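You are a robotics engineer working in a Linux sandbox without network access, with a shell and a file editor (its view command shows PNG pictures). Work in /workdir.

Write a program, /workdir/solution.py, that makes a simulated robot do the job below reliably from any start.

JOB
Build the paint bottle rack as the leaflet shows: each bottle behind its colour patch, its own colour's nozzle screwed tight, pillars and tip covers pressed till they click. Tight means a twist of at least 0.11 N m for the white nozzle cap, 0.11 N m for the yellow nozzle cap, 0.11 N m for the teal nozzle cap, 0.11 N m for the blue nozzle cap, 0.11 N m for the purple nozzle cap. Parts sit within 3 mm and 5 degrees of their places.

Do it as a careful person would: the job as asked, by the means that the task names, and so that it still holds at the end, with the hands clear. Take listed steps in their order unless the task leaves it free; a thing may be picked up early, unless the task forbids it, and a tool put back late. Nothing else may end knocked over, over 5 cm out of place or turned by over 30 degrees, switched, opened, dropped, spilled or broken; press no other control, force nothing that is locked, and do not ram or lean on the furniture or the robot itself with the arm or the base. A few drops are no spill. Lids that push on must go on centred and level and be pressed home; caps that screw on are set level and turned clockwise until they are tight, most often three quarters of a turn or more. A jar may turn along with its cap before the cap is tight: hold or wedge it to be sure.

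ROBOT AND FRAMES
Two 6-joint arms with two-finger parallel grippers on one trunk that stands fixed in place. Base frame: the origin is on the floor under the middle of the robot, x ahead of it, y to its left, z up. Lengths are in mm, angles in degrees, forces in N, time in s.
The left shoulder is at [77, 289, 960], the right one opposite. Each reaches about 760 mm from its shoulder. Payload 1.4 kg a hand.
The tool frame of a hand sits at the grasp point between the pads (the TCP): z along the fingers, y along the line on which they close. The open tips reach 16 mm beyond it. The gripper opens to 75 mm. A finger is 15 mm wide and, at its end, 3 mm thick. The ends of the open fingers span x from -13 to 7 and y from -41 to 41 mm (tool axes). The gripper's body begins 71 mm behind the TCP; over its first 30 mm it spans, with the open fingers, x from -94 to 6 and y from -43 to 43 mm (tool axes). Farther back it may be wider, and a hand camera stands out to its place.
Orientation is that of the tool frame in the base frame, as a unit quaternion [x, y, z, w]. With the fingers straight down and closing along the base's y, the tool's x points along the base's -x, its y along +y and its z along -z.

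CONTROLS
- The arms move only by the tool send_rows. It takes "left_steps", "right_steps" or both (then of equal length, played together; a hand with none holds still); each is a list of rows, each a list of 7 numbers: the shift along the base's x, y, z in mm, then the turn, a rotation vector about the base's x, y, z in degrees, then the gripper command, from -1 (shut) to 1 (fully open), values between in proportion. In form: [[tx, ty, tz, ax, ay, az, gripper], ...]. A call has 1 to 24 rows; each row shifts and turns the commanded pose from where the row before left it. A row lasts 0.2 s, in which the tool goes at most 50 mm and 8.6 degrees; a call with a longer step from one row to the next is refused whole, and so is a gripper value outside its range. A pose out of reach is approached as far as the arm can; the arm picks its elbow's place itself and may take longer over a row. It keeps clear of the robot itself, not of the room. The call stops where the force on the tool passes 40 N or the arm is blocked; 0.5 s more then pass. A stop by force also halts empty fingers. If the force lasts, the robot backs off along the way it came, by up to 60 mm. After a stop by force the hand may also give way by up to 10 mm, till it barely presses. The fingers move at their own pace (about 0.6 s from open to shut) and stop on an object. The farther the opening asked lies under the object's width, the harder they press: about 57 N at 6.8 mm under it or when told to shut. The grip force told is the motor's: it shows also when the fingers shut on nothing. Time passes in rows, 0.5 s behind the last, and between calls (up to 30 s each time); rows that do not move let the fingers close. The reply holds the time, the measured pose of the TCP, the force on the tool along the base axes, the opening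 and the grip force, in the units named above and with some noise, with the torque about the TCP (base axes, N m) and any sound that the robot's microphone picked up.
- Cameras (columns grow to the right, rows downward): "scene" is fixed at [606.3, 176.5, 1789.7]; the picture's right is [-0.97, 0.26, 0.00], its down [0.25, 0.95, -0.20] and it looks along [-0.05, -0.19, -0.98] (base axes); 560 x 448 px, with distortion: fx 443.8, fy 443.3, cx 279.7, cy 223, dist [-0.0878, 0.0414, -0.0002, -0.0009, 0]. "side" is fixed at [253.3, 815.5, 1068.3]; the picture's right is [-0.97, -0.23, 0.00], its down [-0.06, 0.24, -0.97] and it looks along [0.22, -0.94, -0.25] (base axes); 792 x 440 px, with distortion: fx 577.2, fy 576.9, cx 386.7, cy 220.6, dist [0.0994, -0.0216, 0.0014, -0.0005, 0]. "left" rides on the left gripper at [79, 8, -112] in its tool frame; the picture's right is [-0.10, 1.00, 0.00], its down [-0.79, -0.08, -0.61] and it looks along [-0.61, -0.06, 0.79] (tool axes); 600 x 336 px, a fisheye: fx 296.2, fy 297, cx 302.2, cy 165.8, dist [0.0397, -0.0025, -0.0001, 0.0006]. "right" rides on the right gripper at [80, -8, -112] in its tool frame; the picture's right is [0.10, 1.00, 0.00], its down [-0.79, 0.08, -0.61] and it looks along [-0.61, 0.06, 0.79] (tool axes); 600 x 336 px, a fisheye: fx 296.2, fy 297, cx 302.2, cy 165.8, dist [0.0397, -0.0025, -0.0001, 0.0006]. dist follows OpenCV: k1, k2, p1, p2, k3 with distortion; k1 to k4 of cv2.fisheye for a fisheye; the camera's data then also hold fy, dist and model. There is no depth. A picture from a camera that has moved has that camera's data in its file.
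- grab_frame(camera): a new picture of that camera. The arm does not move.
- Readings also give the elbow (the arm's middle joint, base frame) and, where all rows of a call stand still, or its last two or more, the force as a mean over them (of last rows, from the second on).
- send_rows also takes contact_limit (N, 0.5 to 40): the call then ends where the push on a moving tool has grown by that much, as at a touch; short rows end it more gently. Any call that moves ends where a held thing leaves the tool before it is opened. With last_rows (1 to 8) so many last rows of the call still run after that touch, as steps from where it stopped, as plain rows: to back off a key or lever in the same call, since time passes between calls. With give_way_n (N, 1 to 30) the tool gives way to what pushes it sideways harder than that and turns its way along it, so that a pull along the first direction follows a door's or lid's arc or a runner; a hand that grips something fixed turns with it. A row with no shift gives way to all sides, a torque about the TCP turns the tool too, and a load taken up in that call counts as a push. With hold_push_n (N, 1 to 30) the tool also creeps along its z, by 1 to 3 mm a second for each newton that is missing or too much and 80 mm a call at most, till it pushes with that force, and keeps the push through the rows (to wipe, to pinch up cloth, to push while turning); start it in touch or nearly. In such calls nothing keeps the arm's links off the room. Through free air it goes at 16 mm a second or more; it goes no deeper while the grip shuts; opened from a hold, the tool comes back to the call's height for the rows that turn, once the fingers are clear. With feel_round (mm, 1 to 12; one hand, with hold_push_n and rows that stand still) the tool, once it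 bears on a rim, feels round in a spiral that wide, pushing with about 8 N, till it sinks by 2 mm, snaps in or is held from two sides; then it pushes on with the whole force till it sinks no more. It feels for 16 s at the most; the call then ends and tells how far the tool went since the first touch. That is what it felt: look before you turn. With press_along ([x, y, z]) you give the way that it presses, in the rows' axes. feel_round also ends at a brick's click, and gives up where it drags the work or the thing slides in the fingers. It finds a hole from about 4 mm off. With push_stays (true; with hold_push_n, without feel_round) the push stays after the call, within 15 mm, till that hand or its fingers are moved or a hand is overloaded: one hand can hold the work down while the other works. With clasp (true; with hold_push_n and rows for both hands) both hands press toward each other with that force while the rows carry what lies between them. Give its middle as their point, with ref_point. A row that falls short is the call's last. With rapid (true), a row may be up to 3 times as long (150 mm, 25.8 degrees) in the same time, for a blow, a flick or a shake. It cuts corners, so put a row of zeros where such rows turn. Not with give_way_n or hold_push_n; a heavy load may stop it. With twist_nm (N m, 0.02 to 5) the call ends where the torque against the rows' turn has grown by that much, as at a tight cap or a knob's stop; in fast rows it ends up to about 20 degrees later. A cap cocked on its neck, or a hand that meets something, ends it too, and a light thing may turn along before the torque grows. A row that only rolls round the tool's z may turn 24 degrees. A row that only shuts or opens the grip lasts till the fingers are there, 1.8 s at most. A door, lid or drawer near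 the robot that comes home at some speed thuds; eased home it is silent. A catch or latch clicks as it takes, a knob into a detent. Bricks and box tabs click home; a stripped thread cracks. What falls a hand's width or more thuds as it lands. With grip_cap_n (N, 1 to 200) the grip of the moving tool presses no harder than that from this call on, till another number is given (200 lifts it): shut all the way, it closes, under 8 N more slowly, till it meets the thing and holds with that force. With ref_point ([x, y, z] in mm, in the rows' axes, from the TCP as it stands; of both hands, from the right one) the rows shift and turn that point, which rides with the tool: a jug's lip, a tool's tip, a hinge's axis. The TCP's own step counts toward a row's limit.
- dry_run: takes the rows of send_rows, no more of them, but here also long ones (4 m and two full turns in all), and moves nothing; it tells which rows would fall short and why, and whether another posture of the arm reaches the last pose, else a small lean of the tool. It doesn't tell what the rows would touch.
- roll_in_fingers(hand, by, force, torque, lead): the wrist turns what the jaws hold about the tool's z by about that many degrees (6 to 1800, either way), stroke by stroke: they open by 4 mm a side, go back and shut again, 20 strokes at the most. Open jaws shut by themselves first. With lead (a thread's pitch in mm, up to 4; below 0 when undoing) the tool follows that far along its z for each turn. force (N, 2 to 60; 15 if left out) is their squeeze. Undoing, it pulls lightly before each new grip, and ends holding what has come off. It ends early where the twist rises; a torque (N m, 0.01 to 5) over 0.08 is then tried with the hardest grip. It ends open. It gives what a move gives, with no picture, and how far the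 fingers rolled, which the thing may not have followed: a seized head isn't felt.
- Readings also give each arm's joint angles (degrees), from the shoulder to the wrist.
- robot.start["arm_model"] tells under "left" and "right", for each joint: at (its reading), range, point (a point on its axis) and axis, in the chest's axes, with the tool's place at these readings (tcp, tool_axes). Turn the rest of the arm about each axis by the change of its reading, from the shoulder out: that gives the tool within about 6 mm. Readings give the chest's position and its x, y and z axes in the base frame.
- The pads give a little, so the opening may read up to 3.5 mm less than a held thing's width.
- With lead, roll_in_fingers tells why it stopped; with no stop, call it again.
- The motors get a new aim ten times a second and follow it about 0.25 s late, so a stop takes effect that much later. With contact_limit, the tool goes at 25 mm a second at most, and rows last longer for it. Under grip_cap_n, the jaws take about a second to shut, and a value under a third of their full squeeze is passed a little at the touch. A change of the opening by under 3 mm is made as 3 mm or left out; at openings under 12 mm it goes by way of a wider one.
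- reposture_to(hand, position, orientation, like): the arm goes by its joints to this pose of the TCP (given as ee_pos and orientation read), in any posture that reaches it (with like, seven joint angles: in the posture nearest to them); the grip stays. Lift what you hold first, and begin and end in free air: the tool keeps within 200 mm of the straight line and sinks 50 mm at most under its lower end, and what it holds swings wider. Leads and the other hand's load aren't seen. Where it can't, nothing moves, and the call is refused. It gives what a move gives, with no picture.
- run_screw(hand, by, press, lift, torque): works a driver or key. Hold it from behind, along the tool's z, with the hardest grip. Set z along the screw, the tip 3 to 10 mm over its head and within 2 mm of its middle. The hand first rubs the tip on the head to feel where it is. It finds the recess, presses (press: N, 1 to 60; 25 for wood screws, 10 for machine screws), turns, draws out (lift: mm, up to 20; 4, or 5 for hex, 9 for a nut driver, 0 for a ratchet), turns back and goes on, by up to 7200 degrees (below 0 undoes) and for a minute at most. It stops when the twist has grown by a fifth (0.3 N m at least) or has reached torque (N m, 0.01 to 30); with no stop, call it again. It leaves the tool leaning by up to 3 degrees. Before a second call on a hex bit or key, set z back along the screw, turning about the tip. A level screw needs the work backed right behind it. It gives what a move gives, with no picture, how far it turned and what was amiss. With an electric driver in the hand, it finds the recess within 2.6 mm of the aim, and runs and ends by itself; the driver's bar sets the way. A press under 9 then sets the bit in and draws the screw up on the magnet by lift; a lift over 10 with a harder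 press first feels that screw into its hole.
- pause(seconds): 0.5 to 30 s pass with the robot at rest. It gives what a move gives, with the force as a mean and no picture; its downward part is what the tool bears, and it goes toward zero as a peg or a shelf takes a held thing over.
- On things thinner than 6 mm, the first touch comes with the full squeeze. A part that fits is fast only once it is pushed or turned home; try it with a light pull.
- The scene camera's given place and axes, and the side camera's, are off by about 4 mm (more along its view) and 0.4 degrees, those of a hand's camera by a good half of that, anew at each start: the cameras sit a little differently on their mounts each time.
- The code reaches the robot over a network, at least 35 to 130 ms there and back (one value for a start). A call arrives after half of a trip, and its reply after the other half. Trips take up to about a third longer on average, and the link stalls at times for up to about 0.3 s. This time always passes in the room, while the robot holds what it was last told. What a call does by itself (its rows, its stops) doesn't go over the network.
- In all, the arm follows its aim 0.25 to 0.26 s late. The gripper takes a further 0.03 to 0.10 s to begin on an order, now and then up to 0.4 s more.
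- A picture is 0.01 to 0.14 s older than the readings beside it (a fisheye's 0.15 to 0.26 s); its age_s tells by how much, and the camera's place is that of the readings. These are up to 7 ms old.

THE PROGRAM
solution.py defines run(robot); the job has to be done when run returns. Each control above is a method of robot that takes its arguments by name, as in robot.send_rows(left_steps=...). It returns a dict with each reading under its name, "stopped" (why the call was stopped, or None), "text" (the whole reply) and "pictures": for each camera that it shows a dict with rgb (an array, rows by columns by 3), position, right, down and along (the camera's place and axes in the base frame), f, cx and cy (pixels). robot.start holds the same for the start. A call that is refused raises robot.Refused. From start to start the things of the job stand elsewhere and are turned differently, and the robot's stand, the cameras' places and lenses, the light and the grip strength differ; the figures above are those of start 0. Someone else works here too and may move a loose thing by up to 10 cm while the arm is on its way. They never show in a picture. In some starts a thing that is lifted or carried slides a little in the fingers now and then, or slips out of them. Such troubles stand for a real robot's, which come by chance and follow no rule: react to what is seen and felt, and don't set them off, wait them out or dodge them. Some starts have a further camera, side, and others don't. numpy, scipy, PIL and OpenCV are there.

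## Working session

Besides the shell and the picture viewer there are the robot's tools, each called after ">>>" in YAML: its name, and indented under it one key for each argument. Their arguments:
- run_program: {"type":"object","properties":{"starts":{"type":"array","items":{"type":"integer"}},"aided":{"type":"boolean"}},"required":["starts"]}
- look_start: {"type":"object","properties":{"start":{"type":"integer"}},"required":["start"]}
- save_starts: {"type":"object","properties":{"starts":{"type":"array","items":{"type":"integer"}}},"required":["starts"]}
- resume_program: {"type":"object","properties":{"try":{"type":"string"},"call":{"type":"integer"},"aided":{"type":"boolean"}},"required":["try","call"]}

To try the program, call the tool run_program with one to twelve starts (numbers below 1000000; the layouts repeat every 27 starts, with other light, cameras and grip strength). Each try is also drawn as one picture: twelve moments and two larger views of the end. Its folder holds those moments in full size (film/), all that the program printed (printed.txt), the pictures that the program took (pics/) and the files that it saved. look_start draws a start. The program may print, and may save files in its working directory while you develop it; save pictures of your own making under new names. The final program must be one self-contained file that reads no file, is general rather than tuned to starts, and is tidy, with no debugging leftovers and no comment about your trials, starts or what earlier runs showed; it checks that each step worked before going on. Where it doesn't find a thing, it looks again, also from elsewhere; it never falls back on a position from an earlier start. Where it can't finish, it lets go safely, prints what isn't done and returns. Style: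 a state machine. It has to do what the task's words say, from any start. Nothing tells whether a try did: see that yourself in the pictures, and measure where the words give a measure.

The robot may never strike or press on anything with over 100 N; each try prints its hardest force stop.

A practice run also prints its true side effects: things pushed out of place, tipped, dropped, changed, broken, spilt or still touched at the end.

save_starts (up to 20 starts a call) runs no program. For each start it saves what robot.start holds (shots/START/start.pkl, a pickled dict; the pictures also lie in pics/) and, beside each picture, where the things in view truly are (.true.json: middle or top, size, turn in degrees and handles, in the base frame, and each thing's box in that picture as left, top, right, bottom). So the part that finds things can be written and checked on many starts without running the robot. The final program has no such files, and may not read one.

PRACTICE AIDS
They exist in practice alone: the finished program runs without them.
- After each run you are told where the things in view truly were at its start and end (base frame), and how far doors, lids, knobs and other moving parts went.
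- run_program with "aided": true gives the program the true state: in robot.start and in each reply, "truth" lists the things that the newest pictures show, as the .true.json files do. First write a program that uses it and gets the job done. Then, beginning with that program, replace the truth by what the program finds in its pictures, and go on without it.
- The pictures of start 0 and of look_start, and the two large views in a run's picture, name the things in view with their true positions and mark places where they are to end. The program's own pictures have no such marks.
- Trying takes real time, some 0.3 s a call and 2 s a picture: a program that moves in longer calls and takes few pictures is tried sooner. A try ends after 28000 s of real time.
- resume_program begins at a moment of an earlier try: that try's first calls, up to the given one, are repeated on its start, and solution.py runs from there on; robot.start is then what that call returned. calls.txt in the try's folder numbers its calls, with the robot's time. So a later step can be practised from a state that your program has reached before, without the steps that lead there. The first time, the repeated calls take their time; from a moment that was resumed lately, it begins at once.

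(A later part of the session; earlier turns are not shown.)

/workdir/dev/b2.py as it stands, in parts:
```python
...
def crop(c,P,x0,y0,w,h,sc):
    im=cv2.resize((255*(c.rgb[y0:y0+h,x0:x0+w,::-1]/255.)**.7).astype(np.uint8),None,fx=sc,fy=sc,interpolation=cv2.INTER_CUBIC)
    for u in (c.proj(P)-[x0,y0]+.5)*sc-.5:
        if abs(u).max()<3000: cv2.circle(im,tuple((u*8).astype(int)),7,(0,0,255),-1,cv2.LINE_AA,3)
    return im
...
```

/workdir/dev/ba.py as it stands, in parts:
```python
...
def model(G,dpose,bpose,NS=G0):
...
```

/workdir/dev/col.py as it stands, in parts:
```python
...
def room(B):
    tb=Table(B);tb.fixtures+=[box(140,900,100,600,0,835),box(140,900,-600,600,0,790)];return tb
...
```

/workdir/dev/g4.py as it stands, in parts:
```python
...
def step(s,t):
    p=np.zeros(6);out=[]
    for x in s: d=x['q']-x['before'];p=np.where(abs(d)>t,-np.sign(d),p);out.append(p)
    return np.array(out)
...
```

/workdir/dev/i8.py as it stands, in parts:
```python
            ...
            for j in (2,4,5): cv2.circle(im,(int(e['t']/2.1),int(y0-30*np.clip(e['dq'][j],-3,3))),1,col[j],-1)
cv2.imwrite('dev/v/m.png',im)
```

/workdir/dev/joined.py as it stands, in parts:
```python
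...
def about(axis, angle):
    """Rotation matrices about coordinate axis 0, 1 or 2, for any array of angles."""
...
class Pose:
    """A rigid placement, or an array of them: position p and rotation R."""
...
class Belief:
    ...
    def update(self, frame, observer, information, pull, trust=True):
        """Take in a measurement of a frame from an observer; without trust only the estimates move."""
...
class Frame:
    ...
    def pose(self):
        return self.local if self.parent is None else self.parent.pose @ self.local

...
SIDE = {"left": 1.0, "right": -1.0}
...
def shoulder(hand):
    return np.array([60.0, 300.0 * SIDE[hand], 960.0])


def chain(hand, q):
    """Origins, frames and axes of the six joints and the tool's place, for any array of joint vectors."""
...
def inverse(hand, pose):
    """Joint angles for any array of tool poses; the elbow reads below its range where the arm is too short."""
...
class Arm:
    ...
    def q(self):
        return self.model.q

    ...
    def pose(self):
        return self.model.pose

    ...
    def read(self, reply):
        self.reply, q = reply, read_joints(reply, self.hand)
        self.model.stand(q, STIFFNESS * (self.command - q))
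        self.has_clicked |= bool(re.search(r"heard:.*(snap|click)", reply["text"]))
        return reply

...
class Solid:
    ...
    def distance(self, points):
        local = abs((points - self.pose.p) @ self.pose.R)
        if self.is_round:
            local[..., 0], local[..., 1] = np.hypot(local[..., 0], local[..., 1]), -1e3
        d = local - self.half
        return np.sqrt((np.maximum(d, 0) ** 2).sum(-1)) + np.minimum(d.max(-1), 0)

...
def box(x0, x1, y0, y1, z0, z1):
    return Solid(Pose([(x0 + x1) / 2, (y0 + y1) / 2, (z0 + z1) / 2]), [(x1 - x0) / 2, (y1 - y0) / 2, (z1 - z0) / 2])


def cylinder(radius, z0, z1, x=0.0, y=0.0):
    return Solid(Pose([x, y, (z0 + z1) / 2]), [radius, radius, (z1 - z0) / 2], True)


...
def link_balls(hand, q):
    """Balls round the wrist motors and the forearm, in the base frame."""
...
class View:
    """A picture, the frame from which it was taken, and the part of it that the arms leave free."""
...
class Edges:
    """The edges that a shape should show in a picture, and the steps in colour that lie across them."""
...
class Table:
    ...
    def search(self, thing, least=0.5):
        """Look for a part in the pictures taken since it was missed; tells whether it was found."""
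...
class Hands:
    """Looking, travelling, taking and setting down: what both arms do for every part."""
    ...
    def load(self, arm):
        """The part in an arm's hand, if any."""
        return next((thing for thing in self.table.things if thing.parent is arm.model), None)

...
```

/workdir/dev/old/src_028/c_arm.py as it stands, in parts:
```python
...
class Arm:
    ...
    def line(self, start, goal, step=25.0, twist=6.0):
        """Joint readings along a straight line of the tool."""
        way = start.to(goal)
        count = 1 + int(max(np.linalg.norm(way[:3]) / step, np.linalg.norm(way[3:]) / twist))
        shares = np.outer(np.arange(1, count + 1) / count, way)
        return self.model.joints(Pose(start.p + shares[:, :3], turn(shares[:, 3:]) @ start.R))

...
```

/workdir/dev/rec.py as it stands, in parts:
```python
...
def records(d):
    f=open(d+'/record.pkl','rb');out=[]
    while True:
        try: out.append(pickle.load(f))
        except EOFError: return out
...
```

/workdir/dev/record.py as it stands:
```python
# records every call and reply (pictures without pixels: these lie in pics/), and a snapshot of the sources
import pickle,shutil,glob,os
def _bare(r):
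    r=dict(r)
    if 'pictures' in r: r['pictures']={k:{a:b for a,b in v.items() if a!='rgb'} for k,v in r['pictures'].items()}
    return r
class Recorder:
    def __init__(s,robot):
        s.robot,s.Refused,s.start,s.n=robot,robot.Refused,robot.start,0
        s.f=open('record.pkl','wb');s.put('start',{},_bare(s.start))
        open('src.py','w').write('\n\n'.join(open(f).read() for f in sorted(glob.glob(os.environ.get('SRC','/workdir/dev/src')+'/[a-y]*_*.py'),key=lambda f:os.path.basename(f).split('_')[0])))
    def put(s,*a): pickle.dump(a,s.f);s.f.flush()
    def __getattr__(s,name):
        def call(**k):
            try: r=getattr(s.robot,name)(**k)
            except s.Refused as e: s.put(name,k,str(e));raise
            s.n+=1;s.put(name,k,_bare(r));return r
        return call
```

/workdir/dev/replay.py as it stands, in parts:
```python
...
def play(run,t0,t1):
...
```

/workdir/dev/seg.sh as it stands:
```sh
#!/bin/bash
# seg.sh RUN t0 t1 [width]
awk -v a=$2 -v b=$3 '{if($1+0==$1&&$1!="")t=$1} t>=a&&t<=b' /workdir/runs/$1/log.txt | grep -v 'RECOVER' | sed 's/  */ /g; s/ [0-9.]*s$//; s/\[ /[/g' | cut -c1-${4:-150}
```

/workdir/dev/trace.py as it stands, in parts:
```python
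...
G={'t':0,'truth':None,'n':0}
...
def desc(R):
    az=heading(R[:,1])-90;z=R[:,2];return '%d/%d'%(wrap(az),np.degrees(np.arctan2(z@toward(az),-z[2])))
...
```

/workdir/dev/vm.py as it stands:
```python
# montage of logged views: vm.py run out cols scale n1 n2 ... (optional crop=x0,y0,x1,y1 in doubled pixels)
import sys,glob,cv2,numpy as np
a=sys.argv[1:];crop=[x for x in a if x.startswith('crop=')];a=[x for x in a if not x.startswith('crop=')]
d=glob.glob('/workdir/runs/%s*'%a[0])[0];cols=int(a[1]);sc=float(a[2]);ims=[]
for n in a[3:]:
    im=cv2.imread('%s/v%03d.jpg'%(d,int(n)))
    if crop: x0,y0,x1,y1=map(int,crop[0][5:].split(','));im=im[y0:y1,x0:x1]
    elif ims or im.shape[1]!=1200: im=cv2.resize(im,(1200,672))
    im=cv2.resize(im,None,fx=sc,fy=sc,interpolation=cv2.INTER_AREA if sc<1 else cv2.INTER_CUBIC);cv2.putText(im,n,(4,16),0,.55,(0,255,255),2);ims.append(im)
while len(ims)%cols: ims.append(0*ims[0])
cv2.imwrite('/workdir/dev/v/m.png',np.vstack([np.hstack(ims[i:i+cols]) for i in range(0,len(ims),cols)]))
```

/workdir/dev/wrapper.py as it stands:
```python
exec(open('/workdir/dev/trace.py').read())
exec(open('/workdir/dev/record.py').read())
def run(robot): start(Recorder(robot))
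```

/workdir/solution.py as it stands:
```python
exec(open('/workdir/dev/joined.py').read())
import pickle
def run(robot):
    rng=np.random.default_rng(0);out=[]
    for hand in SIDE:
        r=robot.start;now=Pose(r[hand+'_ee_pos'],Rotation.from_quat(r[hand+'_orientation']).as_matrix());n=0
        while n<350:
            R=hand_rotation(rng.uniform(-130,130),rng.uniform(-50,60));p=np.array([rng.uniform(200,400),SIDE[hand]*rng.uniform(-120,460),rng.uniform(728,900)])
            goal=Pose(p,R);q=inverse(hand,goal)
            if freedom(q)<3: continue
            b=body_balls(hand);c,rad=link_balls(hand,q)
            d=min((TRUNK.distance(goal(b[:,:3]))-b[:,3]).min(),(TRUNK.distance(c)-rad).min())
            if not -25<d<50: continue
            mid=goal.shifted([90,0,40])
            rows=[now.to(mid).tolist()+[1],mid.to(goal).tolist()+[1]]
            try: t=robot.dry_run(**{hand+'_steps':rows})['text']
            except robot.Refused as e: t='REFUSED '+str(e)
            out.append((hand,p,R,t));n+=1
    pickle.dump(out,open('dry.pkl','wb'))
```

>>> run_program:
  starts: [4]

```text
start 4: the program ran to its end; ended at 98 s after 700 calls; force stops 0; side effects: none; picture: runs/032_start4/film.png
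truly, at the start (base frame, mm): rack deck middle [289.0, -27.0, 738.0], turned -87.0 degrees; white square bottle middle [293.0, 188.0, 774.0], turned 87.0 degrees; yellow square bottle middle [382.0, 175.0, 774.0], turned -177.0 degrees; teal square bottle middle [317.0, 282.0, 774.0], turned 105.0 degrees; blue square bottle middle [530.0, 219.0, 774.0], turned -90.0 degrees; purple square bottle middle [446.0, 191.0, 774.0], turned -62.0 degrees; rack pillar middle [380.0, 77.0, 729.0], turned -55.0 degrees; rack pillar middle [397.0, -26.0, 747.0], turned -77.0 degrees; rack pillar middle [382.0, -113.0, 729.0], turned -33.0 degrees; rack pillar middle [391.0, -184.0, 747.0], turned -81.0 degrees; white nozzle cap middle [670.0, -298.0, 735.0], turned 8.0 degrees; white tip cover middle [543.0, -283.0, 729.0], turned -100.0 degrees; yellow nozzle cap middle [393.0, -259.0, 735.0], turned 87.0 degrees; yellow tip cover middle [446.0, -280.0, 729.0], turned -83.0 degrees; teal nozzle cap middle [485.0, -381.0, 735.0], turned -20.0 degrees; teal tip cover middle [319.0, -315.0, 729.0], turned -76.0 degrees
truly, at the end (base frame, mm): rack deck middle [289.0, -27.0, 738.0], turned -87.0 degrees; white square bottle middle [293.0, 188.0, 774.0], turned 87.0 degrees; yellow square bottle middle [382.0, 175.0, 774.0], turned -177.0 degrees; teal square bottle middle [317.0, 282.0, 774.0], turned 105.0 degrees; blue square bottle middle [530.0, 219.0, 774.0], turned -90.0 degrees; purple square bottle middle [446.0, 191.0, 774.0], turned -62.0 degrees; rack pillar middle [380.0, 77.0, 729.0], turned -55.0 degrees; rack pillar middle [397.0, -26.0, 747.0], turned -77.0 degrees; rack pillar middle [382.0, -113.0, 729.0], turned -33.0 degrees; rack pillar middle [391.0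, -184.0, 747.0], turned -81.0 degrees; white nozzle cap middle [670.0, -298.0, 735.0], turned 8.0 degrees; white tip cover middle [543.0, -283.0, 729.0], turned -100.0 degrees; yellow nozzle cap middle [393.0, -259.0, 735.0], turned 87.0 degrees; yellow tip cover middle [446.0, -280.0, 729.0], turned -83.0 degrees; teal nozzle cap middle [485.0, -381.0, 735.0], turned -20.0 degrees; teal tip cover middle [319.0, -315.0, 729.0], turned -76.0 degrees
```

```bash
cd /workdir; cp dev/wrapper.py solution.py; cat > dev/j6.py <<'E'
import pickle,collections,glob,json
exec(open('/workdir/dev/joined.py').read());np.set_printoptions(precision=0,suppress=True,linewidth=200)
D=pickle.load(open('/workdir/runs/032_start4/dry.pkl','rb'))
C=collections.Counter(re.sub(r'[-\d.]+','#',d[3])[:230] for d in D)
for k,v in C.most_common(9): print(v,repr(k))
xs=[]
for f in glob.glob('/workdir/shots/*/pics/*scene*.true.json')+glob.glob('/workdir/shots/*/*scene*.true.json'):
    d=json.load(open(f))
    xs+=[t['centre'][0] for t in (d if isinstance(d,list) else d.get('things',[])) if 'deck' in t['name']]
print(sorted(xs))
E
python dev/j6.py
```

```text
394 'every row is in reach'
104 "left hand would fall short: row # (row #: the arm would meet the robot's body; short by # mm and # degrees; no clear posture reaches the last pose from here; it does with the tool turned by [#, #, #] degrees about the base axes)"
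85 "right hand would fall short: row # (row #: the arm would meet the robot's body; short by # mm and # degrees; no clear posture reaches the last pose from here; it does with the tool turned by [#, #, #] degrees about the base axes)"
42 'right hand would fall short: row #, # (row #: the arm would meet the other arm; short by # mm and # degrees; no clear posture reaches the last pose from here; it does with the tool turned by [#, #, #] degrees about the base axes)'
23 'right hand would fall short: row #, # (row #: the arm would meet the other arm; short by # mm and # degrees; no clear posture reaches the last pose from here)'
13 "left hand would fall short: row # (row #: the arm would meet the robot's body; short by # mm and # degrees; no clear posture reaches the last pose from here)"
12 'right hand would fall short: row #, # (row #: the arm would meet the other arm; short by # mm and # degrees; another posture of the arm reaches the last pose)'
7 "right hand would fall short: row # (row #: the arm would meet the robot's body; short by # mm and # degrees; no clear posture reaches the last pose from here)"
6 'right hand would fall short: row # (row #: the arm would meet the other arm; short by # mm and # degrees; another posture of the arm reaches the last pose)'
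[277.0, 279.0, 279.0, 279.0, 282.0, 288.0, 289.0, 298.0, 328.0, 329.0, 331.0, 333.0, 334.0, 336.0, 340.0, 344.0, 379.0, 383.0, 384.0, 385.0, 385.0, 386.0, 387.0, 390.0, 399.0, 399.0, 399.0, 442.0, 443.0, 450.0, 450.0]
```

```bash
cd /workdir; cat > dev/j6.py <<'E'
import pickle
exec(open('/workdir/dev/joined.py').read());np.set_printoptions(precision=0,suppress=True,linewidth=200)
D=[d for d in pickle.load(open('/workdir/runs/032_start4/dry.pkl','rb')) if 'other arm' not in d[3]]
im=np.full((500,1500,3),255,np.uint8)
F=[]
for hand,p,R,t in D:
    g=Pose(p,R);bad='body' in t;short=float(re.search(r'short by (\d+)',t).group(1)) if bad else 0
    o=chain(hand,inverse(hand,g))[0]
    pts=[g([86,8*SIDE[hand],-121]),g([-44,0,-130]),o[4]]
    F.append((bad,short,pts,hand))
    for k,c in enumerate(pts):
        cv2.circle(im,(int(500*k+(c[0]-50)*1.4),int(490-(c[2]-700)*1.1)),3 if short<15 else 2,(0,0,255) if bad else (0,160,0),-1)
for k in range(3):
    for x in range(100,400,50): cv2.putText(im,str(x),(int(500*k+(x-50)*1.4)-10,498),0,.35,(0,0,0));cv2.line(im,(int(500*k+(x-50)*1.4),0),(int(500*k+(x-50)*1.4),485),(220,220,220))
    for z in range(750,1150,50): cv2.putText(im,str(z),(500*k,int(490-(z-700)*1.1)),0,.35,(0,0,0))
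cv2.imwrite('dev/v/m.png',im);pickle.dump(F,open('/tmp/F.pkl','wb'))
E
python dev/j6.py
```

```text
(no output)
```

View /workdir/dev/v/m.png

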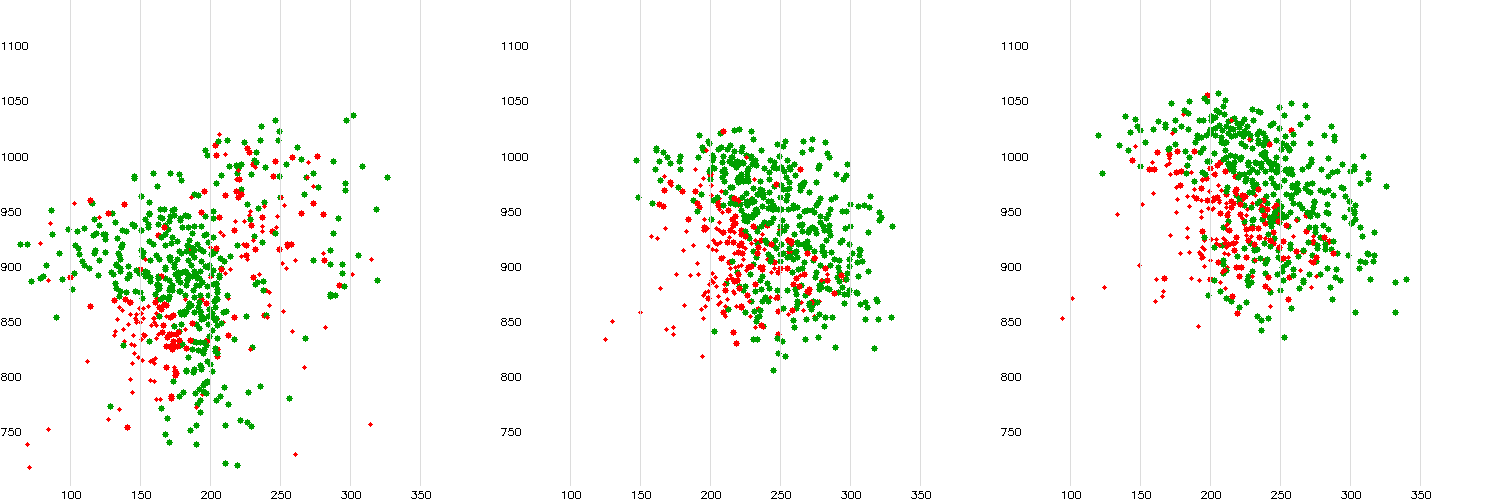

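```bash
cd /workdir; cat > dev/j7.py <<'E'
import pickle
exec(open('/workdir/dev/joined.py').read());np.set_printoptions(precision=0,suppress=True,linewidth=200)
D=[d for d in pickle.load(open('/workdir/runs/032_start4/dry.pkl','rb')) if 'other arm' not in d[3]]
bad=np.array(['body' in d[3] for d in D]);names=None;Fs=[]
for hand,p,R,t in D:
    g=Pose(p,R);q=inverse(hand,g);o=chain(hand,q)[0];c,rad=link_balls(hand,q)
    pts={'cam':g([86,8*SIDE[hand],-121]),'tcp':g([0,0,0])}
    for x in (0,-44,-84):
        for z in (-75,-120,-160): pts['b%d_%d'%(x,z)]=g([x,0,z])
    for i,cc in enumerate(c): pts['l%d'%i]=cc
    pts['yaw']=o[4];f={}
    for n,v in pts.items():
        for top in (850,870): f[n+'-beam%d'%top]=box(-200,140,-400,400,0,top).distance(v[None])[0]
        f[n+'-foot']=cylinder(40,800,960,*shoulder(hand)[:2]).distance(v[None])[0]
    for j in range(6): f['q%d'%j]=q[j];f['-q%d'%j]=-q[j]
    names=list(f);Fs.append(list(f.values()))
F=np.array(Fs);left=np.ones(len(F),bool)
for it in range(5):
    best=(0,)
    for k in range(F.shape[1]):
        idx=np.nonzero(left)[0];o=idx[np.argsort(F[idx,k])];s=np.cumsum(np.where(bad[o],1,-2.0));i=s.argmax()
        if s[i]>best[0]: best=(s[i],k,F[o[i],k],bad[o[:i+1]].sum(),i+1)
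    if len(best)<2: break
    print(names[best[1]],'<=%.0f'%best[2],'bad %d of %d'%best[3:]);left&=F[:,best[1]]>best[2]
print('left bad',(bad&left).sum(),'of',left.sum())
for i in np.nonzero(bad&left)[0][:12]: print(D[i][0],D[i][1],inverse(D[i][0],Pose(D[i][1],D[i][2])),re.search(r'row \d.*?degrees',D[i][3]).group(0)[-32:])
E
python dev/j7.py
```

```text
b-44_-75-beam850 <=93 bad 114 of 124
cam-beam850 <=29 bad 55 of 58
cam-foot <=31 bad 4 of 4
tcp-foot <=108 bad 2 of 2
b-84_-120-beam870 <=72 bad 2 of 2
left bad 35 of 425
left [214. 368. 800.] [-26.  -8. 156.  22.  97.  33.] short by 12.0 mm and 0.0 degrees
left [291. -56. 779.] [ 60.  43.  91.  43. 113.  83.]  short by 9.0 mm and 0.0 degrees
left [257. 325. 731.] [-22.  18. 163. -12.  59. -68.]  short by 5.0 mm and 0.0 degrees
left [210. 407. 827.] [-56.  11. 136.  45.  78.  44.] short by 12.0 mm and 0.0 degrees
left [228. 416. 812.] [-17. -15. 164.   9. 123.  53.]  short by 6.0 mm and 0.0 degrees
left [315. 389. 768.] [-19.  11. 165. -35.  90.  -0.]  short by 3.0 mm and 0.0 degrees
left [236.  84. 762.] [ 48.  22. 133.  27.  99. 102.]  short by 5.0 mm and 0.0 degrees
left [297. 435. 754.] [-31.  19. 142.   2.  81. -27.]  short by 3.0 mm and 0.0 degrees
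left [216. 275. 859.] [ 36. -44. 164.  39. 128.  58.] short by 17.0 mm and 0.0 degrees
left [206. 182. 752.] [ 49.  44. 117.  48.  98. -14.]  short by 6.0 mm and 0.0 degrees
left [296. 186. 798.] [ 40.   7. 147.  12. 126.  67.] short by 12.0 mm and 0.0 degrees
left [282. 380. 753.] [-21.  14. 150.   2.  79. -38.] short by 11.0 mm and 0.0 degrees
```

```bash
cd /workdir; cat > dev/j8.py <<'E'
import pickle
from scipy.optimize import least_squares
exec(open('/workdir/dev/joined.py').read());np.set_printoptions(precision=0,suppress=True,linewidth=200)
D=[d for d in pickle.load(open('/workdir/runs/032_start4/dry.pkl','rb')) if 'other arm' not in d[3]]
bad=np.array(['body' in d[3] for d in D]);S=np.array([SIDE[d[0]] for d in D])
T=Pose([d[1] for d in D],[d[2] for d in D]);Q=np.array([inverse(d[0],Pose(d[1],d[2])) for d in D]);O=np.array([chain(d[0],q)[0] for d,q in zip(D,Q)])
def dist(x):
    beam=box(-200,140,-x[0],x[0],0,x[1])
    a=T(np.array([[x[2],0,x[3]]]))[:,0];b=T(np.array([[x[5],0,x[6]]]))[:,0]
    return np.stack([beam.distance(a)-x[4],beam.distance(b)-x[7],beam.distance(O[:,4])-x[8],beam.distance(O[:,3])-x[9]],1)
def res(x):
    d=dist(x).min(1);return np.r_[np.where(bad,np.maximum(d+2,0),np.maximum(2-d,0)),0.02*(x-x0)]
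x0=np.array([400,850,-44,-75,93,86,-121,32,50,50.]);r=least_squares(res,x0,loss='soft_l1',f_scale=2);print(r.x)
d=dist(r.x);m=d.min(1);print('bad unexplained',np.sort(m[bad&(m>0)]),'good refused',np.sort(m[~bad&(m<0)]),np.bincount(d.argmin(1)[bad]))
for i in np.nonzero(bad&(m>6))[0]: print(D[i][0],D[i][1],Q[i],d[i],re.search(r'row \d.*?degrees',D[i][3]).group(0)[-32:])
E
python dev/j8.py
```

```text
[ 411.  844.  -30.  -63.   94.   93. -120.   31.   50.   50.]
bad unexplained [ 0.  0.  1.  1.  1.  2.  2.  2.  3.  3.  3.  3.  4.  5.  6.  7.  7.  7.  8. 11. 12. 12. 13. 16. 28. 30. 38. 49. 52.] good refused [-21. -18. -16. -14.  -9.  -9.  -7.  -7.  -6.  -6.  -6.  -4.  -4.  -4.  -3.  -3.  -2.  -2.  -2.  -2.  -2.  -1.  -1.  -1.  -0.] [133  79]
left [265. 254. 854.] [-26.  -7. 157.  29.  55.  92.] [ 13. 175.  88. 156.]  short by 8.0 mm and 0.0 degrees
left [223. 285. 843.] [  6. -14. 148.  38.  89. -10.] [ 28.  74. 149. 210.] short by 14.0 mm and 0.0 degrees
left [236.  84. 762.] [ 48.  22. 133.  27.  99. 102.] [ 13.   7.  89. 146.]  short by 5.0 mm and 0.0 degrees
left [216. 275. 859.] [ 36. -44. 164.  39. 128.  58.] [  7.  10. 118. 187.] short by 17.0 mm and 0.0 degrees
right [ 245. -328.  856.] [ -9. -12. 144.  38.  90.   1.] [ 52.  82. 168. 227.]  short by 3.0 mm and 0.0 degrees
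right [ 216. -214.  873.] [ 35. -33. 153.  36. 104.  29.] [ 30.  63. 152. 216.] short by 26.0 mm and 0.0 degrees
right [ 267. -161.  756.] [ 39.  19. 141.  19. 112.  87.] [ 36.   8.  90. 142.]  short by 6.0 mm and 0.0 degrees
right [ 231. -381.  865.] [-25. -24. 150.  33.  92.   6.] [ 38.  69. 156. 216.] short by 22.0 mm and 0.0 degrees
right [ 271. -237.  855.] [ 52.  10. 140.  42. 124. -68.] [ 12. 179.  83. 153.]  short by 9.0 mm and 0.0 degrees
right [ 221. -433.  889.] [-40. -25. 146.  35.  89.  -2.] [ 49.  84. 172. 234.]  short by 6.0 mm and 0.0 degrees
right [ 210. -262.  856.] [ 18. -42. 161.  35.  98.  15.] [ 12.  45. 133. 196.] short by 68.0 mm and 0.0 degrees
right [ 248. -393.  747.] [-29.  19. 146.  10.  92.  17.] [ 30.   6.  96. 140.]  short by 6.0 mm and 0.0 degrees
right [ 261. -244.  778.] [ -1.   3. 158.  16.  84. 113.] [ 11. 134.  83. 141.]  short by 3.0 mm and 0.0 degrees
right [ 202. -330.  849.] [-11. -17. 149.  42.  89.  -6.] [ 16.  83. 146. 211.] short by 36.0 mm and 0.0 degrees
right [ 266. -348.  815.] [-43.   9. 147.  30.  67.  76.] [  7. 155.  82. 148.]  short by 9.0 mm and 0.0 degrees
```

```bash
cd /workdir; grep -h "read \[" runs/03[01]_*/log.txt | sed 's/^ *[0-9]* *//; s/[0-9.]\+/#/g' | sort | uniq -c | sort -rn | cut -c1-260 | head -20; cat dev/h5.py; cat dev/i2.py | head -30; python dev/i2.py 031 | tail -32 | cut -c1-200
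```

```text
     39 read ['heard: snap']
     22 read ['stopped in row # (left hand): the torque grew by the amount asked; the commanded pose is now the measured one']
     18 read ['stopped in row # (right hand): the torque grew by the amount asked; the commanded pose is now the measured one']
      5 read ['stopped in row # (right hand): the arm was blocked; the commanded pose is now the measured one']
      3 read ['stopped in row # (right hand): the force on the tool passed its limit at # N (the readings are from after the stop); the commanded pose is now the measured one']
      2 read ['stopped in row # (left hand): the arm was blocked; the commanded pose is now the measured one']
      2 read ['heard: snap', 'stopped in row # (left hand): the arm was blocked; the commanded pose is now the measured one']
# planner check on layouts: truth + surveyed poses, nominal arms
exec(open('/workdir/dev/h1.py').read().split("if __name__")[0])
def desc(R):
    az=heading(R[:,1])-90;z=R[:,2];return '%d/%d'%(wrap(az),np.degrees(np.arctan2(z@toward(az),-z[2])))
class Rob: 
    def __init__(s): s.start=pickle.load(open('/workdir/shots/0/start.pkl','rb'))
bel=Belief();arms=[Arm(Rob(),bel,h) for h in SIDE]
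for a in arms: a.model.errors[:]=0
for s in map(int,sys.argv[1:]):
    L=[tpose(u) for u in alltruth(s)]
    for k,c,p in L:
        h='right' if p.p[1]<0 else 'left';d=np.linalg.norm((p(k.middle)-shoulder(h))[:2])
        if d>660:
            solids=[x.at(pp) for kk,cc,pp in L if pp is not p and kk in (CAP,COVER) for x in kk.shape(cc).solids]
            for extra in (0,3,6,10,15):
                o=Options(arms[h=='right'],HOLDS[k],p.shifted(extra*unit((p.p-shoulder(h))*[1,1,0])),solids,False);i=o.costs.argmin()
                print(s,c,k.name,'%.0f'%d,'+%d'%extra,'%.1f'%o.costs[i],i-HOLDS[k].straight,desc(o.tools[i].R),HOLDS[k].openings[i],'%.1f'%freedom(arms[h=='right'].model.joints(o.tools[i]))) if np.isfinite(o.costs[i]) and extra in(0,) else print('   +%d %.1f'%(extra,o.costs[i]),end='\n'*(extra==15))
import sys,glob,re
import numpy as np
rows={}
for d in sorted(glob.glob('runs/%s*'%sys.argv[1])):
    L=open(d+'/log.txt').read().splitlines();cur=None
    for i,l in enumerate(L):
        w=l.split()
        if len(w)>1 and w[1]=='FIT': name=' '.join(w[2:w.index('cpu')]);cur=[d.split('start')[1],w[0],name[0] if ' ' in name else ''];rows.setdefault(name.split()[-1],[]).append(cur);first=False
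        elif cur is not None and len(w)>1:
            if w[1]=='press' and w[2]=='3': first=True
            elif w[1]=='see_load' and first: first=False;cur.append(re.sub(r'\s+',' ',l[l.index('['):]).replace('[ ','['))
            elif w[1] in('CHECK','RECOVER'): cur.append('ok' if w[1]=='CHECK' else 'FAIL');cur=None
for k,v in rows.items():
    print(k)
    for c in v: print('  ',' '.join(c))
   33 1781 b [0.6 2. 1.3] ok
   33 1936 p [1.4 0.5 1.4] ok
   36 1330 w [0.8 1.8 2.3] ok
   36 1578 b [3.2 -1.2 1.8] ok
   36 1824 p [-1.6 1.1 10.2] [-1.5 0.9 1.7] ok
   36 2034 t [-1. 0.2 1.2] ok
   36 2242 y [-0.9 -2.9 9.7] [-0.5 -2.9 9.8] [-0.8 -0.7 0.8] ok
   53 1128 w [-0.5 -2.2 1.8] FAIL
   53 1415 t [1.6 -0.9 1.6] ok
   53 1659 y [-1.1 0.7 1.2] ok
   53 1832 b [0.1 -0.1 1.8] ok
   53 2025 p [-0.4 -0.3 1.2] ok
cover
   27 2456 w [-2. -0.1 1.1] ok
   27 2509 y [-2.2 -3.1 1.8] ok
   27 2552 t [-2.6 -1.8 1.1] ok
   27 2596 b [1.2 -3.4 2. ] FAIL
   27 2662 b [1.5 -2.8 1.9] ok
   27 2729 p [1.7 -2.3 1.5] ok
   33 2093 w [-1.2 -1.4 0.8] ok
   33 2135 t [-2.8 -2.9 11.8] [-1.3 -0.7 1.5] ok
   33 2194 b [0.1 0.6 0.6] ok
   33 2248 p [0.5 -0.2 1.1] ok
   36 2420 w [0.3 -0.2 12.1] [0.6 -0.4 12. ] [1.5 2.5 1.7] FAIL
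   36 2543 w [0.9 4.6 1.8] ok
   36 2590 y [-2.3 2.1 1.8] ok
   36 2644 t [0.1 -0.3 8.7] FAIL
   36 2718 b [-0.8 -0.8 1.2] ok
   36 2781 p [2.5 -1.6 9.4] [2.3 -1.7 8.8] FAIL
   53 2181 y [-0.7 0.2 1.4] ok
   53 2227 t [-0.8 0. 7.6] FAIL
   53 2296 t [3.7 -1.4 -0.5] FAIL
```

```bash
cd /workdir; cat > dev/j9.py <<'E'
import sys,glob,re,collections;sys.path.insert(0,'/workdir/dev');from rec import *
for d in sorted(glob.glob('runs/031_*')):
    o=[]
    for n,(name,k,r) in enumerate(records(d)):
        if isinstance(r,str): o.append((n,name,'REFUSED',r[:100]));continue
        for l in r['text'].splitlines():
            if 'reach' in l: o.append((n,int(r['time_s']),l[:150]))
    print(d,len(o),o[:3])
E
python dev/j9.py; python dev/i2.py 031 | head -62 | cut -c1-200 | grep -E '\] \[|FAIL|^[a-z]'
```

```text
runs/031_start27 0 []
runs/031_start31 13 [(261, 378, "right hand out of reach, approached as far as the arm can: row 2 (row 2: the arm would meet the robot's body; short by 3.0 mm and 0.0 degrees)"), (272, 389, "right hand out of reach, approached as far as the arm can: row 7 (row 7: the arm would meet the robot's body; short by 3.0 mm and 1.0 degrees)"), (287, 409, "right hand out of reach, approached as far as the arm can: row 2 (row 2: the arm would meet the robot's body; short by 6.0 mm and 0.0 degrees)")]
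runs/031_start33 0 []
runs/031_start36 2 [(1116, 1476, 'right hand out of reach, approached as far as the arm can: row 4 (row 4: joint 4 at its end (1 is at the shoulder); short by 12.0 mm and 4.0 degrees)'), (1559, 2196, 'right hand out of reach, approached as far as the arm can: row 1 (row 1: the arm is stretched; short by 11.0 mm and 1.0 degrees)')]
runs/031_start39 0 []
runs/031_start41 0 []
runs/031_start50 0 []
runs/031_start53 0 []
pillar
   27 239  [-0.1 0.4 9.9] [-0.3 0.3 10. ] [2.8 1.2 11.4] [-2.3 -0.7 11.5] [-1.4 2.3 11.4] [0.7 -2.2 11.5] [4.2 1.8 11.4] [-6.1 -2.1 11.6] FAIL
   27 402  [-0.2 0.3 10.4] [-1.2 -0.3 11.5] [0.2 0.4 6.1] ok
   41 144  [1.2 -0.2 11.2] [-0.4 -0. 6.4] FAIL
   53 679  [-0.1 -0.3 10.5] FAIL
deck
bottle
   27 697 y [-1.6 1. 46.2] [-1.9 1.1 46.2] [0.8 2.5 17.7] ok
   27 810 b FAIL
   27 902 p FAIL
   33 637 b [1.5 0.6 47.9] [0.6 0.8 49.4] [2.9 2.4 29.7] ok
   36 732 t [-1.6 0.4 46.3] [-0.9 2.3 42.3] ok
   36 803 b [-0.7 0.5 45.5] [-0.9 2.5 35.5] ok
   36 884 p [-0.6 1.4 49.1] [-0.5 0.4 49.5] [2.3 1.1 49.2] [1.3 -0.1 49.4] [2.1 0.4 49.3] [2.3 -2.6 49.2] [7.7 0.8 39.4] [-0.1 -0.3 49.7] FAIL
   36 1104 p [6.4 2.1 41.4] [0.5 0.2 49. ] [5.2 2.5 27.4] [-0.2 0.6 49.2] [3.1 -0.7 49.2] [-1.9 -0.7 46. ] [2.7 2.7 28.4] ok
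   53 822 w [-3.1 1.3 36.3] FAIL
   53 1022 b [-3.8 3.4 46.2] [1.5 2.9 30.3] ok
cap
   27 996 w [-0.1 1.6 11.1] [1.6 3.4 10.9] [3.9 5. 10.4] [-0.9 0.2 10.6] [1.3 4.2 10.2] [5.9 4. 11.4] [2. 2.6 10. ] [-2.3 -0.9 10.4] FAIL
```

```bash
cd /workdir; export SRC=dev/old/src_031 OMP_NUM_THREADS=1; cat > dev/k1.py <<'E'
exec(open('/workdir/dev/replay.py').read())
_s=Hands.see_load;first={};W=sys.__stdout__.write
def see_load(s,arm):
    t=s.load(arm);J=G['job'];key=(t,id(J.leg))
    if key not in first: first[key]=(t.local,J.leg);W('\n%d %s %s %s:'%(G['t'],t,arm.hand[0],desc(arm.pose.R)))
    _s(s,arm);d=(arm.pose@first[key][0]).to(t.pose);A=about(2,arm.azimuth)
    v=np.r_[d[:3]@A,d[3:]@A][[0,1,2,4]].round(1)
    if G['state']!='fit' or abs(v-G.get('lastv',0)).max()>0.6 or J.step.off.p[2]<FITS[t.kind].touch+2: W(' %s'%' '.join('%g'%x for x in v)+(' @%.0f,%.0f,%.0f'%tuple(J.step.off.p) if G['state']=='fit' else '')+' |');G['lastv']=v
Hands.see_load=see_load
sys.stdout=open('/dev/null','w')
play(sys.argv[1],float(sys.argv[2]),float(sys.argv[3]))
E
(python dev/k1.py 031_start36 620 1210 > /tmp/a.txt &  python dev/k1.py 031_start27 600 950 > /tmp/b.txt; wait); cat /tmp/a.txt /tmp/b.txt | cut -c1-520
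```

```text
610 deck l 0/29: 0.1 -0.1 0.5 -0.1 | 0.1 -0.1 0.5 -0 @-1,1,-0 |
649 white bottle l -4/29: 0.7 0.2 0.2 -0.4 | 1.1 0.3 2.8 1.5 @-1,0,44 |
693 yellow bottle l -33/30: 0.9 0.1 0.2 -0.7 | 4 -0.6 0.1 -2.1 @2,-0,37 |
731 teal bottle l 9/36: 1.3 -0 0.7 -0.3 | 1.3 -0 0.6 0 @-2,0,46 | 1.3 0 0.5 0.1 @-1,2,42 |
802 blue bottle l 2/36: 0.2 -0.2 -0.2 0.4 | 1 -0.3 -0.3 0.2 @-8,-1,57 | 1.1 -0.4 -0.4 0.3 @-1,1,46 | 1 -0.4 -0.4 0.4 @-1,2,36 |
883 purple bottle l 9/51: 0 0 0 0 | 7.9 -0.6 1.3 -3.8 @1,-4,68 | 8 -0.9 0.8 -3.8 @-1,1,49 | 8 -1.1 1 -3.8 @-1,0,49 | 7.9 -1.2 1.1 -3.8 @2,1,51 | 7.9 -1.2 1 -3.7 @2,1,49 | 7.7 -1.3 1.1 -3.6 @1,-0,49 | 7.7 -1.3 1 -3.5 @-2,3,52 | 7.5 -1.3 1.1 -3.4 @2,0,49 | 7.2 -1.3 1.2 -3.1 @2,-3,49 | 6.8 -1.3 1.3 -2.8 @8,1,39 | 6.8 -1.3 1.2 -2.7 @4,1,52 | 6.4 -1.3 1.3 -2.5 @-0,-0,50 | 6.4 -1.3 1 -2.4 |
1104 purple bottle l 8/52: 1.3 0.1 0.3 -0.7 | 11.8 -0.4 1.6 -5.6 @6,2,41 | 11.7 -0.4 0.8 -5.5 @-1,-0,64 | 11.5 -0.6 0.8 -5.4 @1,0,49 | 11.3 -0.7 0.9 -5.3 @5,2,27 | 11.3 -0.7 0.7 -5.3 @-1,1,51 | 11.2 -0.8 0.7 -5.1 @-4,1,49 | 11.1 -0.8 1 -5.1 @-0,1,49 |
603 deck l 3/28: -0.1 0.1 0.1 -0.1 | -0.2 0 0.3 -0 @-0,1,-1 |
642 white bottle l 7/29: -0.1 -0 0.3 0 | 3.1 -0.8 -4.1 -0.2 @2,-2,61 | 3.2 -0.8 -4.2 0.1 @-3,2,44 |
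697 yellow bottle l 8/28: 3.2 -0.4 -2.5 1.1 | 3.2 -0.2 -2.3 1.2 @-2,1,46 | 3.1 -0.2 -2.4 1.3 @-2,1,46 | 3 -0.2 -2.4 1.4 @-2,1,50 | 2.8 -0.2 -2.4 1.5 @1,3,18 |
759 teal bottle l 19/37: 0.4 0 0 0.1 | 1.4 -0.1 -4.6 0.1 @-0,3,26 |
810 blue bottle l -1/44: 8.1 -0.6 0.7 -4.4 | 6.8 -0.6 -3.6 -5 |
850 blue bottle r 87/51: 0.1 -0.5 -1.7 5 | 0.4 -0.3 -1.7 4.9 @-1,-1,42 |
901 purple bottle l 4/52: 6.7 -0.2 0.8 -3.2 | 6.9 -0.2 0.5 -3.3 |
945 purple bottle r 93/50: 0.6 0.2 1 -0.4 |
```

```bash
cd /workdir; dev/seg.sh 031_start36 880 900 150 | grep '#'; dev/seg.sh 031_start27 640 660 150 | grep '#'; cat dev/vp.py
```

```text
 884 #123 seen 6 bas:53/53 [-0. 0.4 -0.3] pbot:? L29/74
 891 #124 seen 6 pbot:L50/76 [7.9 -0.7 1.3]
 642 #108 seen 12 bas:209/215 [-0.2 0.1 -0.3] pbot:L69/100 tbot:L62/91 wbot:L34/86 [8.4 1. -6.1]
 647 #109 seen 8 bas:75/75 [0.1 0.4 -0.2] wbot:L46/86 [-6.1 1.1 -8.6]
 657 #110 seen 8 bas:83/84 [-0.5 0.1 -0.4] wbot:L56/84 [0.4 -0. -0.4]
# raw pictures by view number: vp.py run cols scale x0,y0,x1,y1 n1 n2 ...
import sys,glob,cv2,numpy as np
a=sys.argv[1:];d=glob.glob('/workdir/runs/%s*'%a[0])[0];cols=int(a[1]);sc=float(a[2]);x0,y0,x1,y1=map(int,a[3].split(','));ims=[]
F=sorted(glob.glob(d+'/pics/*.png'),key=lambda f:int(f.split('/')[-1].split('_')[0]));F=[f for f in F if not f.split('/')[-1].startswith('000_')]
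for n in a[4:]:
    im=cv2.imread(F[int(n)-1])[y0:y1,x0:x1];im=cv2.resize((255*(im/255.)**.75).astype(np.uint8),None,fx=sc,fy=sc,interpolation=cv2.INTER_CUBIC);cv2.putText(im,n,(4,16),0,.55,(0,0,255),2);ims.append(im)
while len(ims)%cols: ims.append(0*ims[0])
cv2.imwrite('/workdir/dev/v/m.png',np.vstack([np.hstack(ims[i:i+cols]) for i in range(0,len(ims),cols)]))
```

```bash
cd /workdir; python dev/vm.py 031_start36 2 0.85 crop=200,0,1000,560 123 124; cp dev/v/m.png /tmp/a.png;  python dev/vm.py 031_start27 2 0.85 crop=200,0,1000,560 108 110; python -c "
import cv2,numpy as np
cv2.imwrite('dev/v/m.png',np.vstack([cv2.imread('/tmp/a.png'),cv2.imread('dev/v/m.png')]))"
```

```text
(no output)
```

View /workdir/dev/v/m.png

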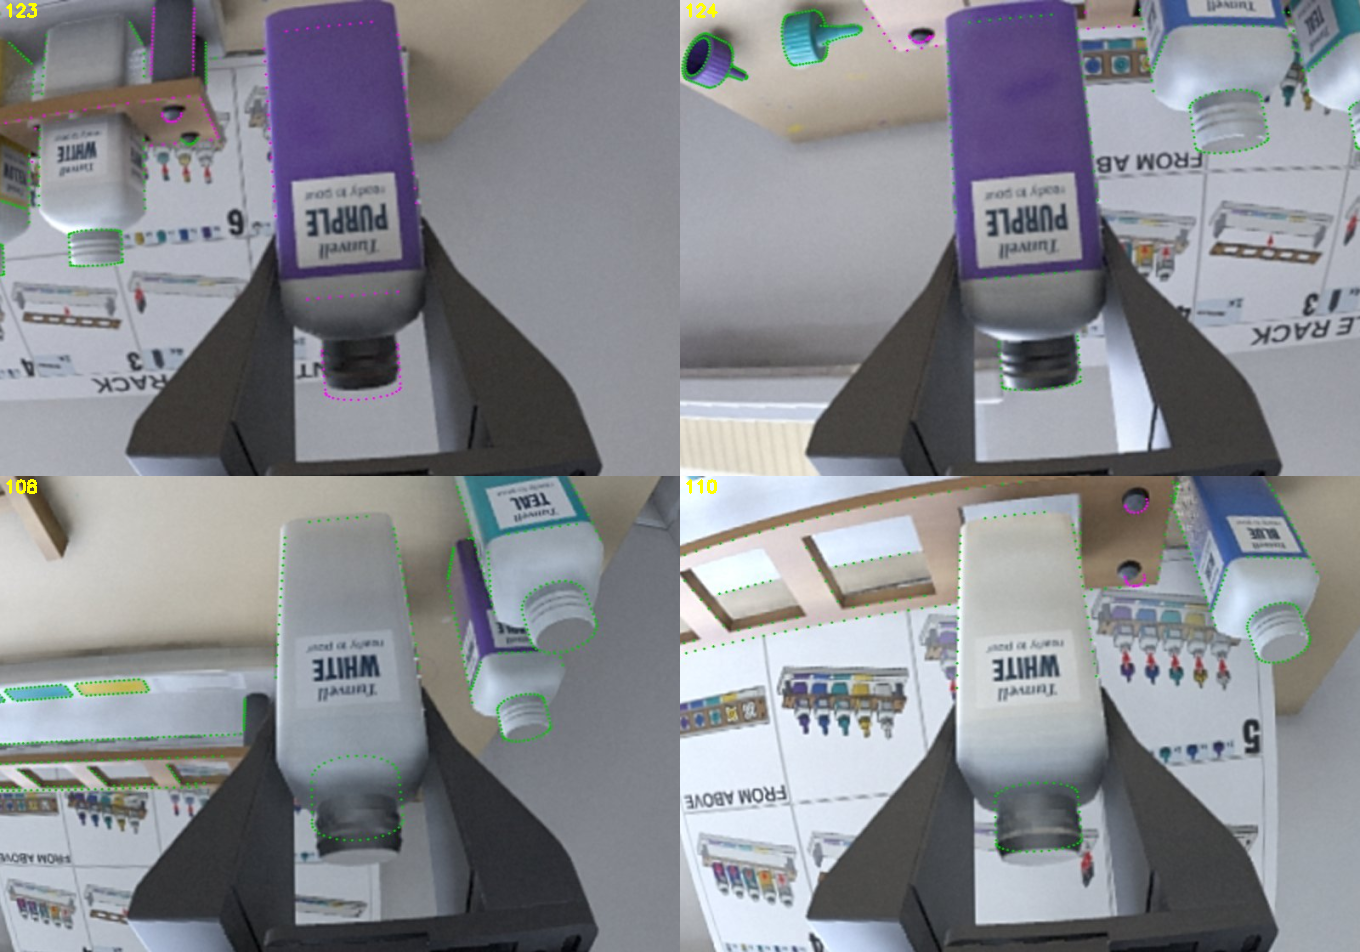

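```bash
cd /workdir; export SRC=dev/old/src_031 OMP_NUM_THREADS=1; cat > dev/k2.py <<'E'
# collects the first in-hand picture of each part, with the pose from the grasp
exec(open('/workdir/dev/replay.py').read())
_s=Hands.see_load;seen=set();OUT=[]
_p=Hands.picture
def picture(s,arm):
    t=s.load(arm);v=_p(s,arm)
    if t is not None and t.kind.name==sys.argv[4]:
        key=(t,id(G['job'].leg));G.setdefault('keep',[]).append(G['job'].leg)
        if key not in seen: G['first']=t.local
        OUT.append(dict(run=sys.argv[1],n=v.number,colour=t.colour,kind=t.kind.name,first=key not in seen,pic={k:getattr(v,k) for k in('focal','centre','distortion','is_fisheye')},rgb=v.rgb.astype(np.uint8),room=v.room.astype(np.float16),
            cam=(arm.model.camera.local.p,arm.model.camera.local.R),local=(G['first'].p,G['first'].R),tool=(arm.pose.p,arm.pose.R),opening=arm.opening));seen.add(key)
    return v
Hands.picture=picture
sys.stdout=open('/dev/null','w')
play(sys.argv[1],float(sys.argv[2]),float(sys.argv[3]))
pickle.dump(OUT,open('/tmp/held_%s_%s.pkl'%(sys.argv[4],sys.argv[1]),'wb'))
E
(python dev/k2.py 031_start36 620 1210 bottle &  python dev/k2.py 031_start27 600 980 bottle; wait); (python dev/k2.py 031_start33 450 850 bottle &  python dev/k2.py 031_start53 780 1100 bottle; wait)
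cat > dev/k3.py <<'E'
import sys,glob,pickle,os
exec(open('/workdir/dev/trace.py').read())
class F: pass
def view_of(e):
    v=View.__new__(View);v.__dict__.update(e['pic']);v.rgb=e['rgb'].astype(np.float32);v.room=e['room'].astype(np.float32);v.arms=[];v.frame=F();v.frame.pose=Pose(*e['tool'])@Pose(*e['cam'])
    v.glare=cv2.erode((v.rgb.min(2)>243).astype(np.uint8),np.ones((3,3)));return v
def overlay(v,shape,pose,sc=3,crop=(200,0,400,250)):
    im=cv2.resize((255*(v.rgb[...,::-1]/255.)**.75).astype(np.uint8),None,fx=sc,fy=sc,interpolation=cv2.INTER_CUBIC)
    for u in (Edges(v,shape,pose,[],2).at+.5)*sc-.5: cv2.circle(im,tuple((u*8).astype(int)),9,(0,0,255),-1,cv2.LINE_AA,3)
    return im[int(crop[1]*sc):int(crop[3]*sc),int(crop[0]*sc):int(crop[2]*sc)]
def load(kind): return [e for f in sorted(glob.glob('/tmp/held_%s_*.pkl'%kind)) for e in pickle.load(open(f,'rb'))]
if __name__=='__main__':
    E=[e for e in load(sys.argv[1]) if e['first']];print(len(E),[(e['run'][-2:],e['n'],e['colour'],e['opening']) for e in E])
    ims=[overlay(view_of(e),globals()[sys.argv[1].upper()].shape(e['colour']),Pose(*e['tool'])@Pose(*e['local']),2,(225,0,385,270)) for e in [E[int(i)] for i in sys.argv[2:]]]
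    cv2.imwrite('dev/v/m.png',np.vstack([np.hstack(ims[i:i+4]) for i in range(0,len(ims),4)]))
E
python dev/k3.py bottle 0 1 3 4 8 11 16 17
```

```text
25 [('27', 108, 'white', 38.5), ('27', 117, 'yellow', 38.5), ('27', 129, 'teal', 38.5), ('27', 136, 'blue', 38.3), ('27', 141, 'blue', 38.5), ('27', 148, 'purple', 38.5), ('27', 153, 'purple', 38.5), ('33', 68, 'white', 38.7), ('33', 76, 'yellow', 38.7), ('33', 83, 'teal', 38.7), ('33', 92, 'blue', 38.7), ('33', 107, 'purple', 38.7), ('33', 112, 'purple', 38.7), ('36', 83, 'white', 38.5), ('36', 90, 'yellow', 38.5), ('36', 98, 'teal', 38.5), ('36', 110, 'blue', 38.5), ('36', 123, 'purple', 38.5), ('36', 159, 'purple', 39.2), ('53', 102, 'white', 38.6), ('53', 110, 'white', 38.8), ('53', 118, 'yellow', 38.6), ('53', 127, 'teal', 38.6), ('53', 134, 'blue', 38.6), ('53', 145, 'purple', 38.6)]
```

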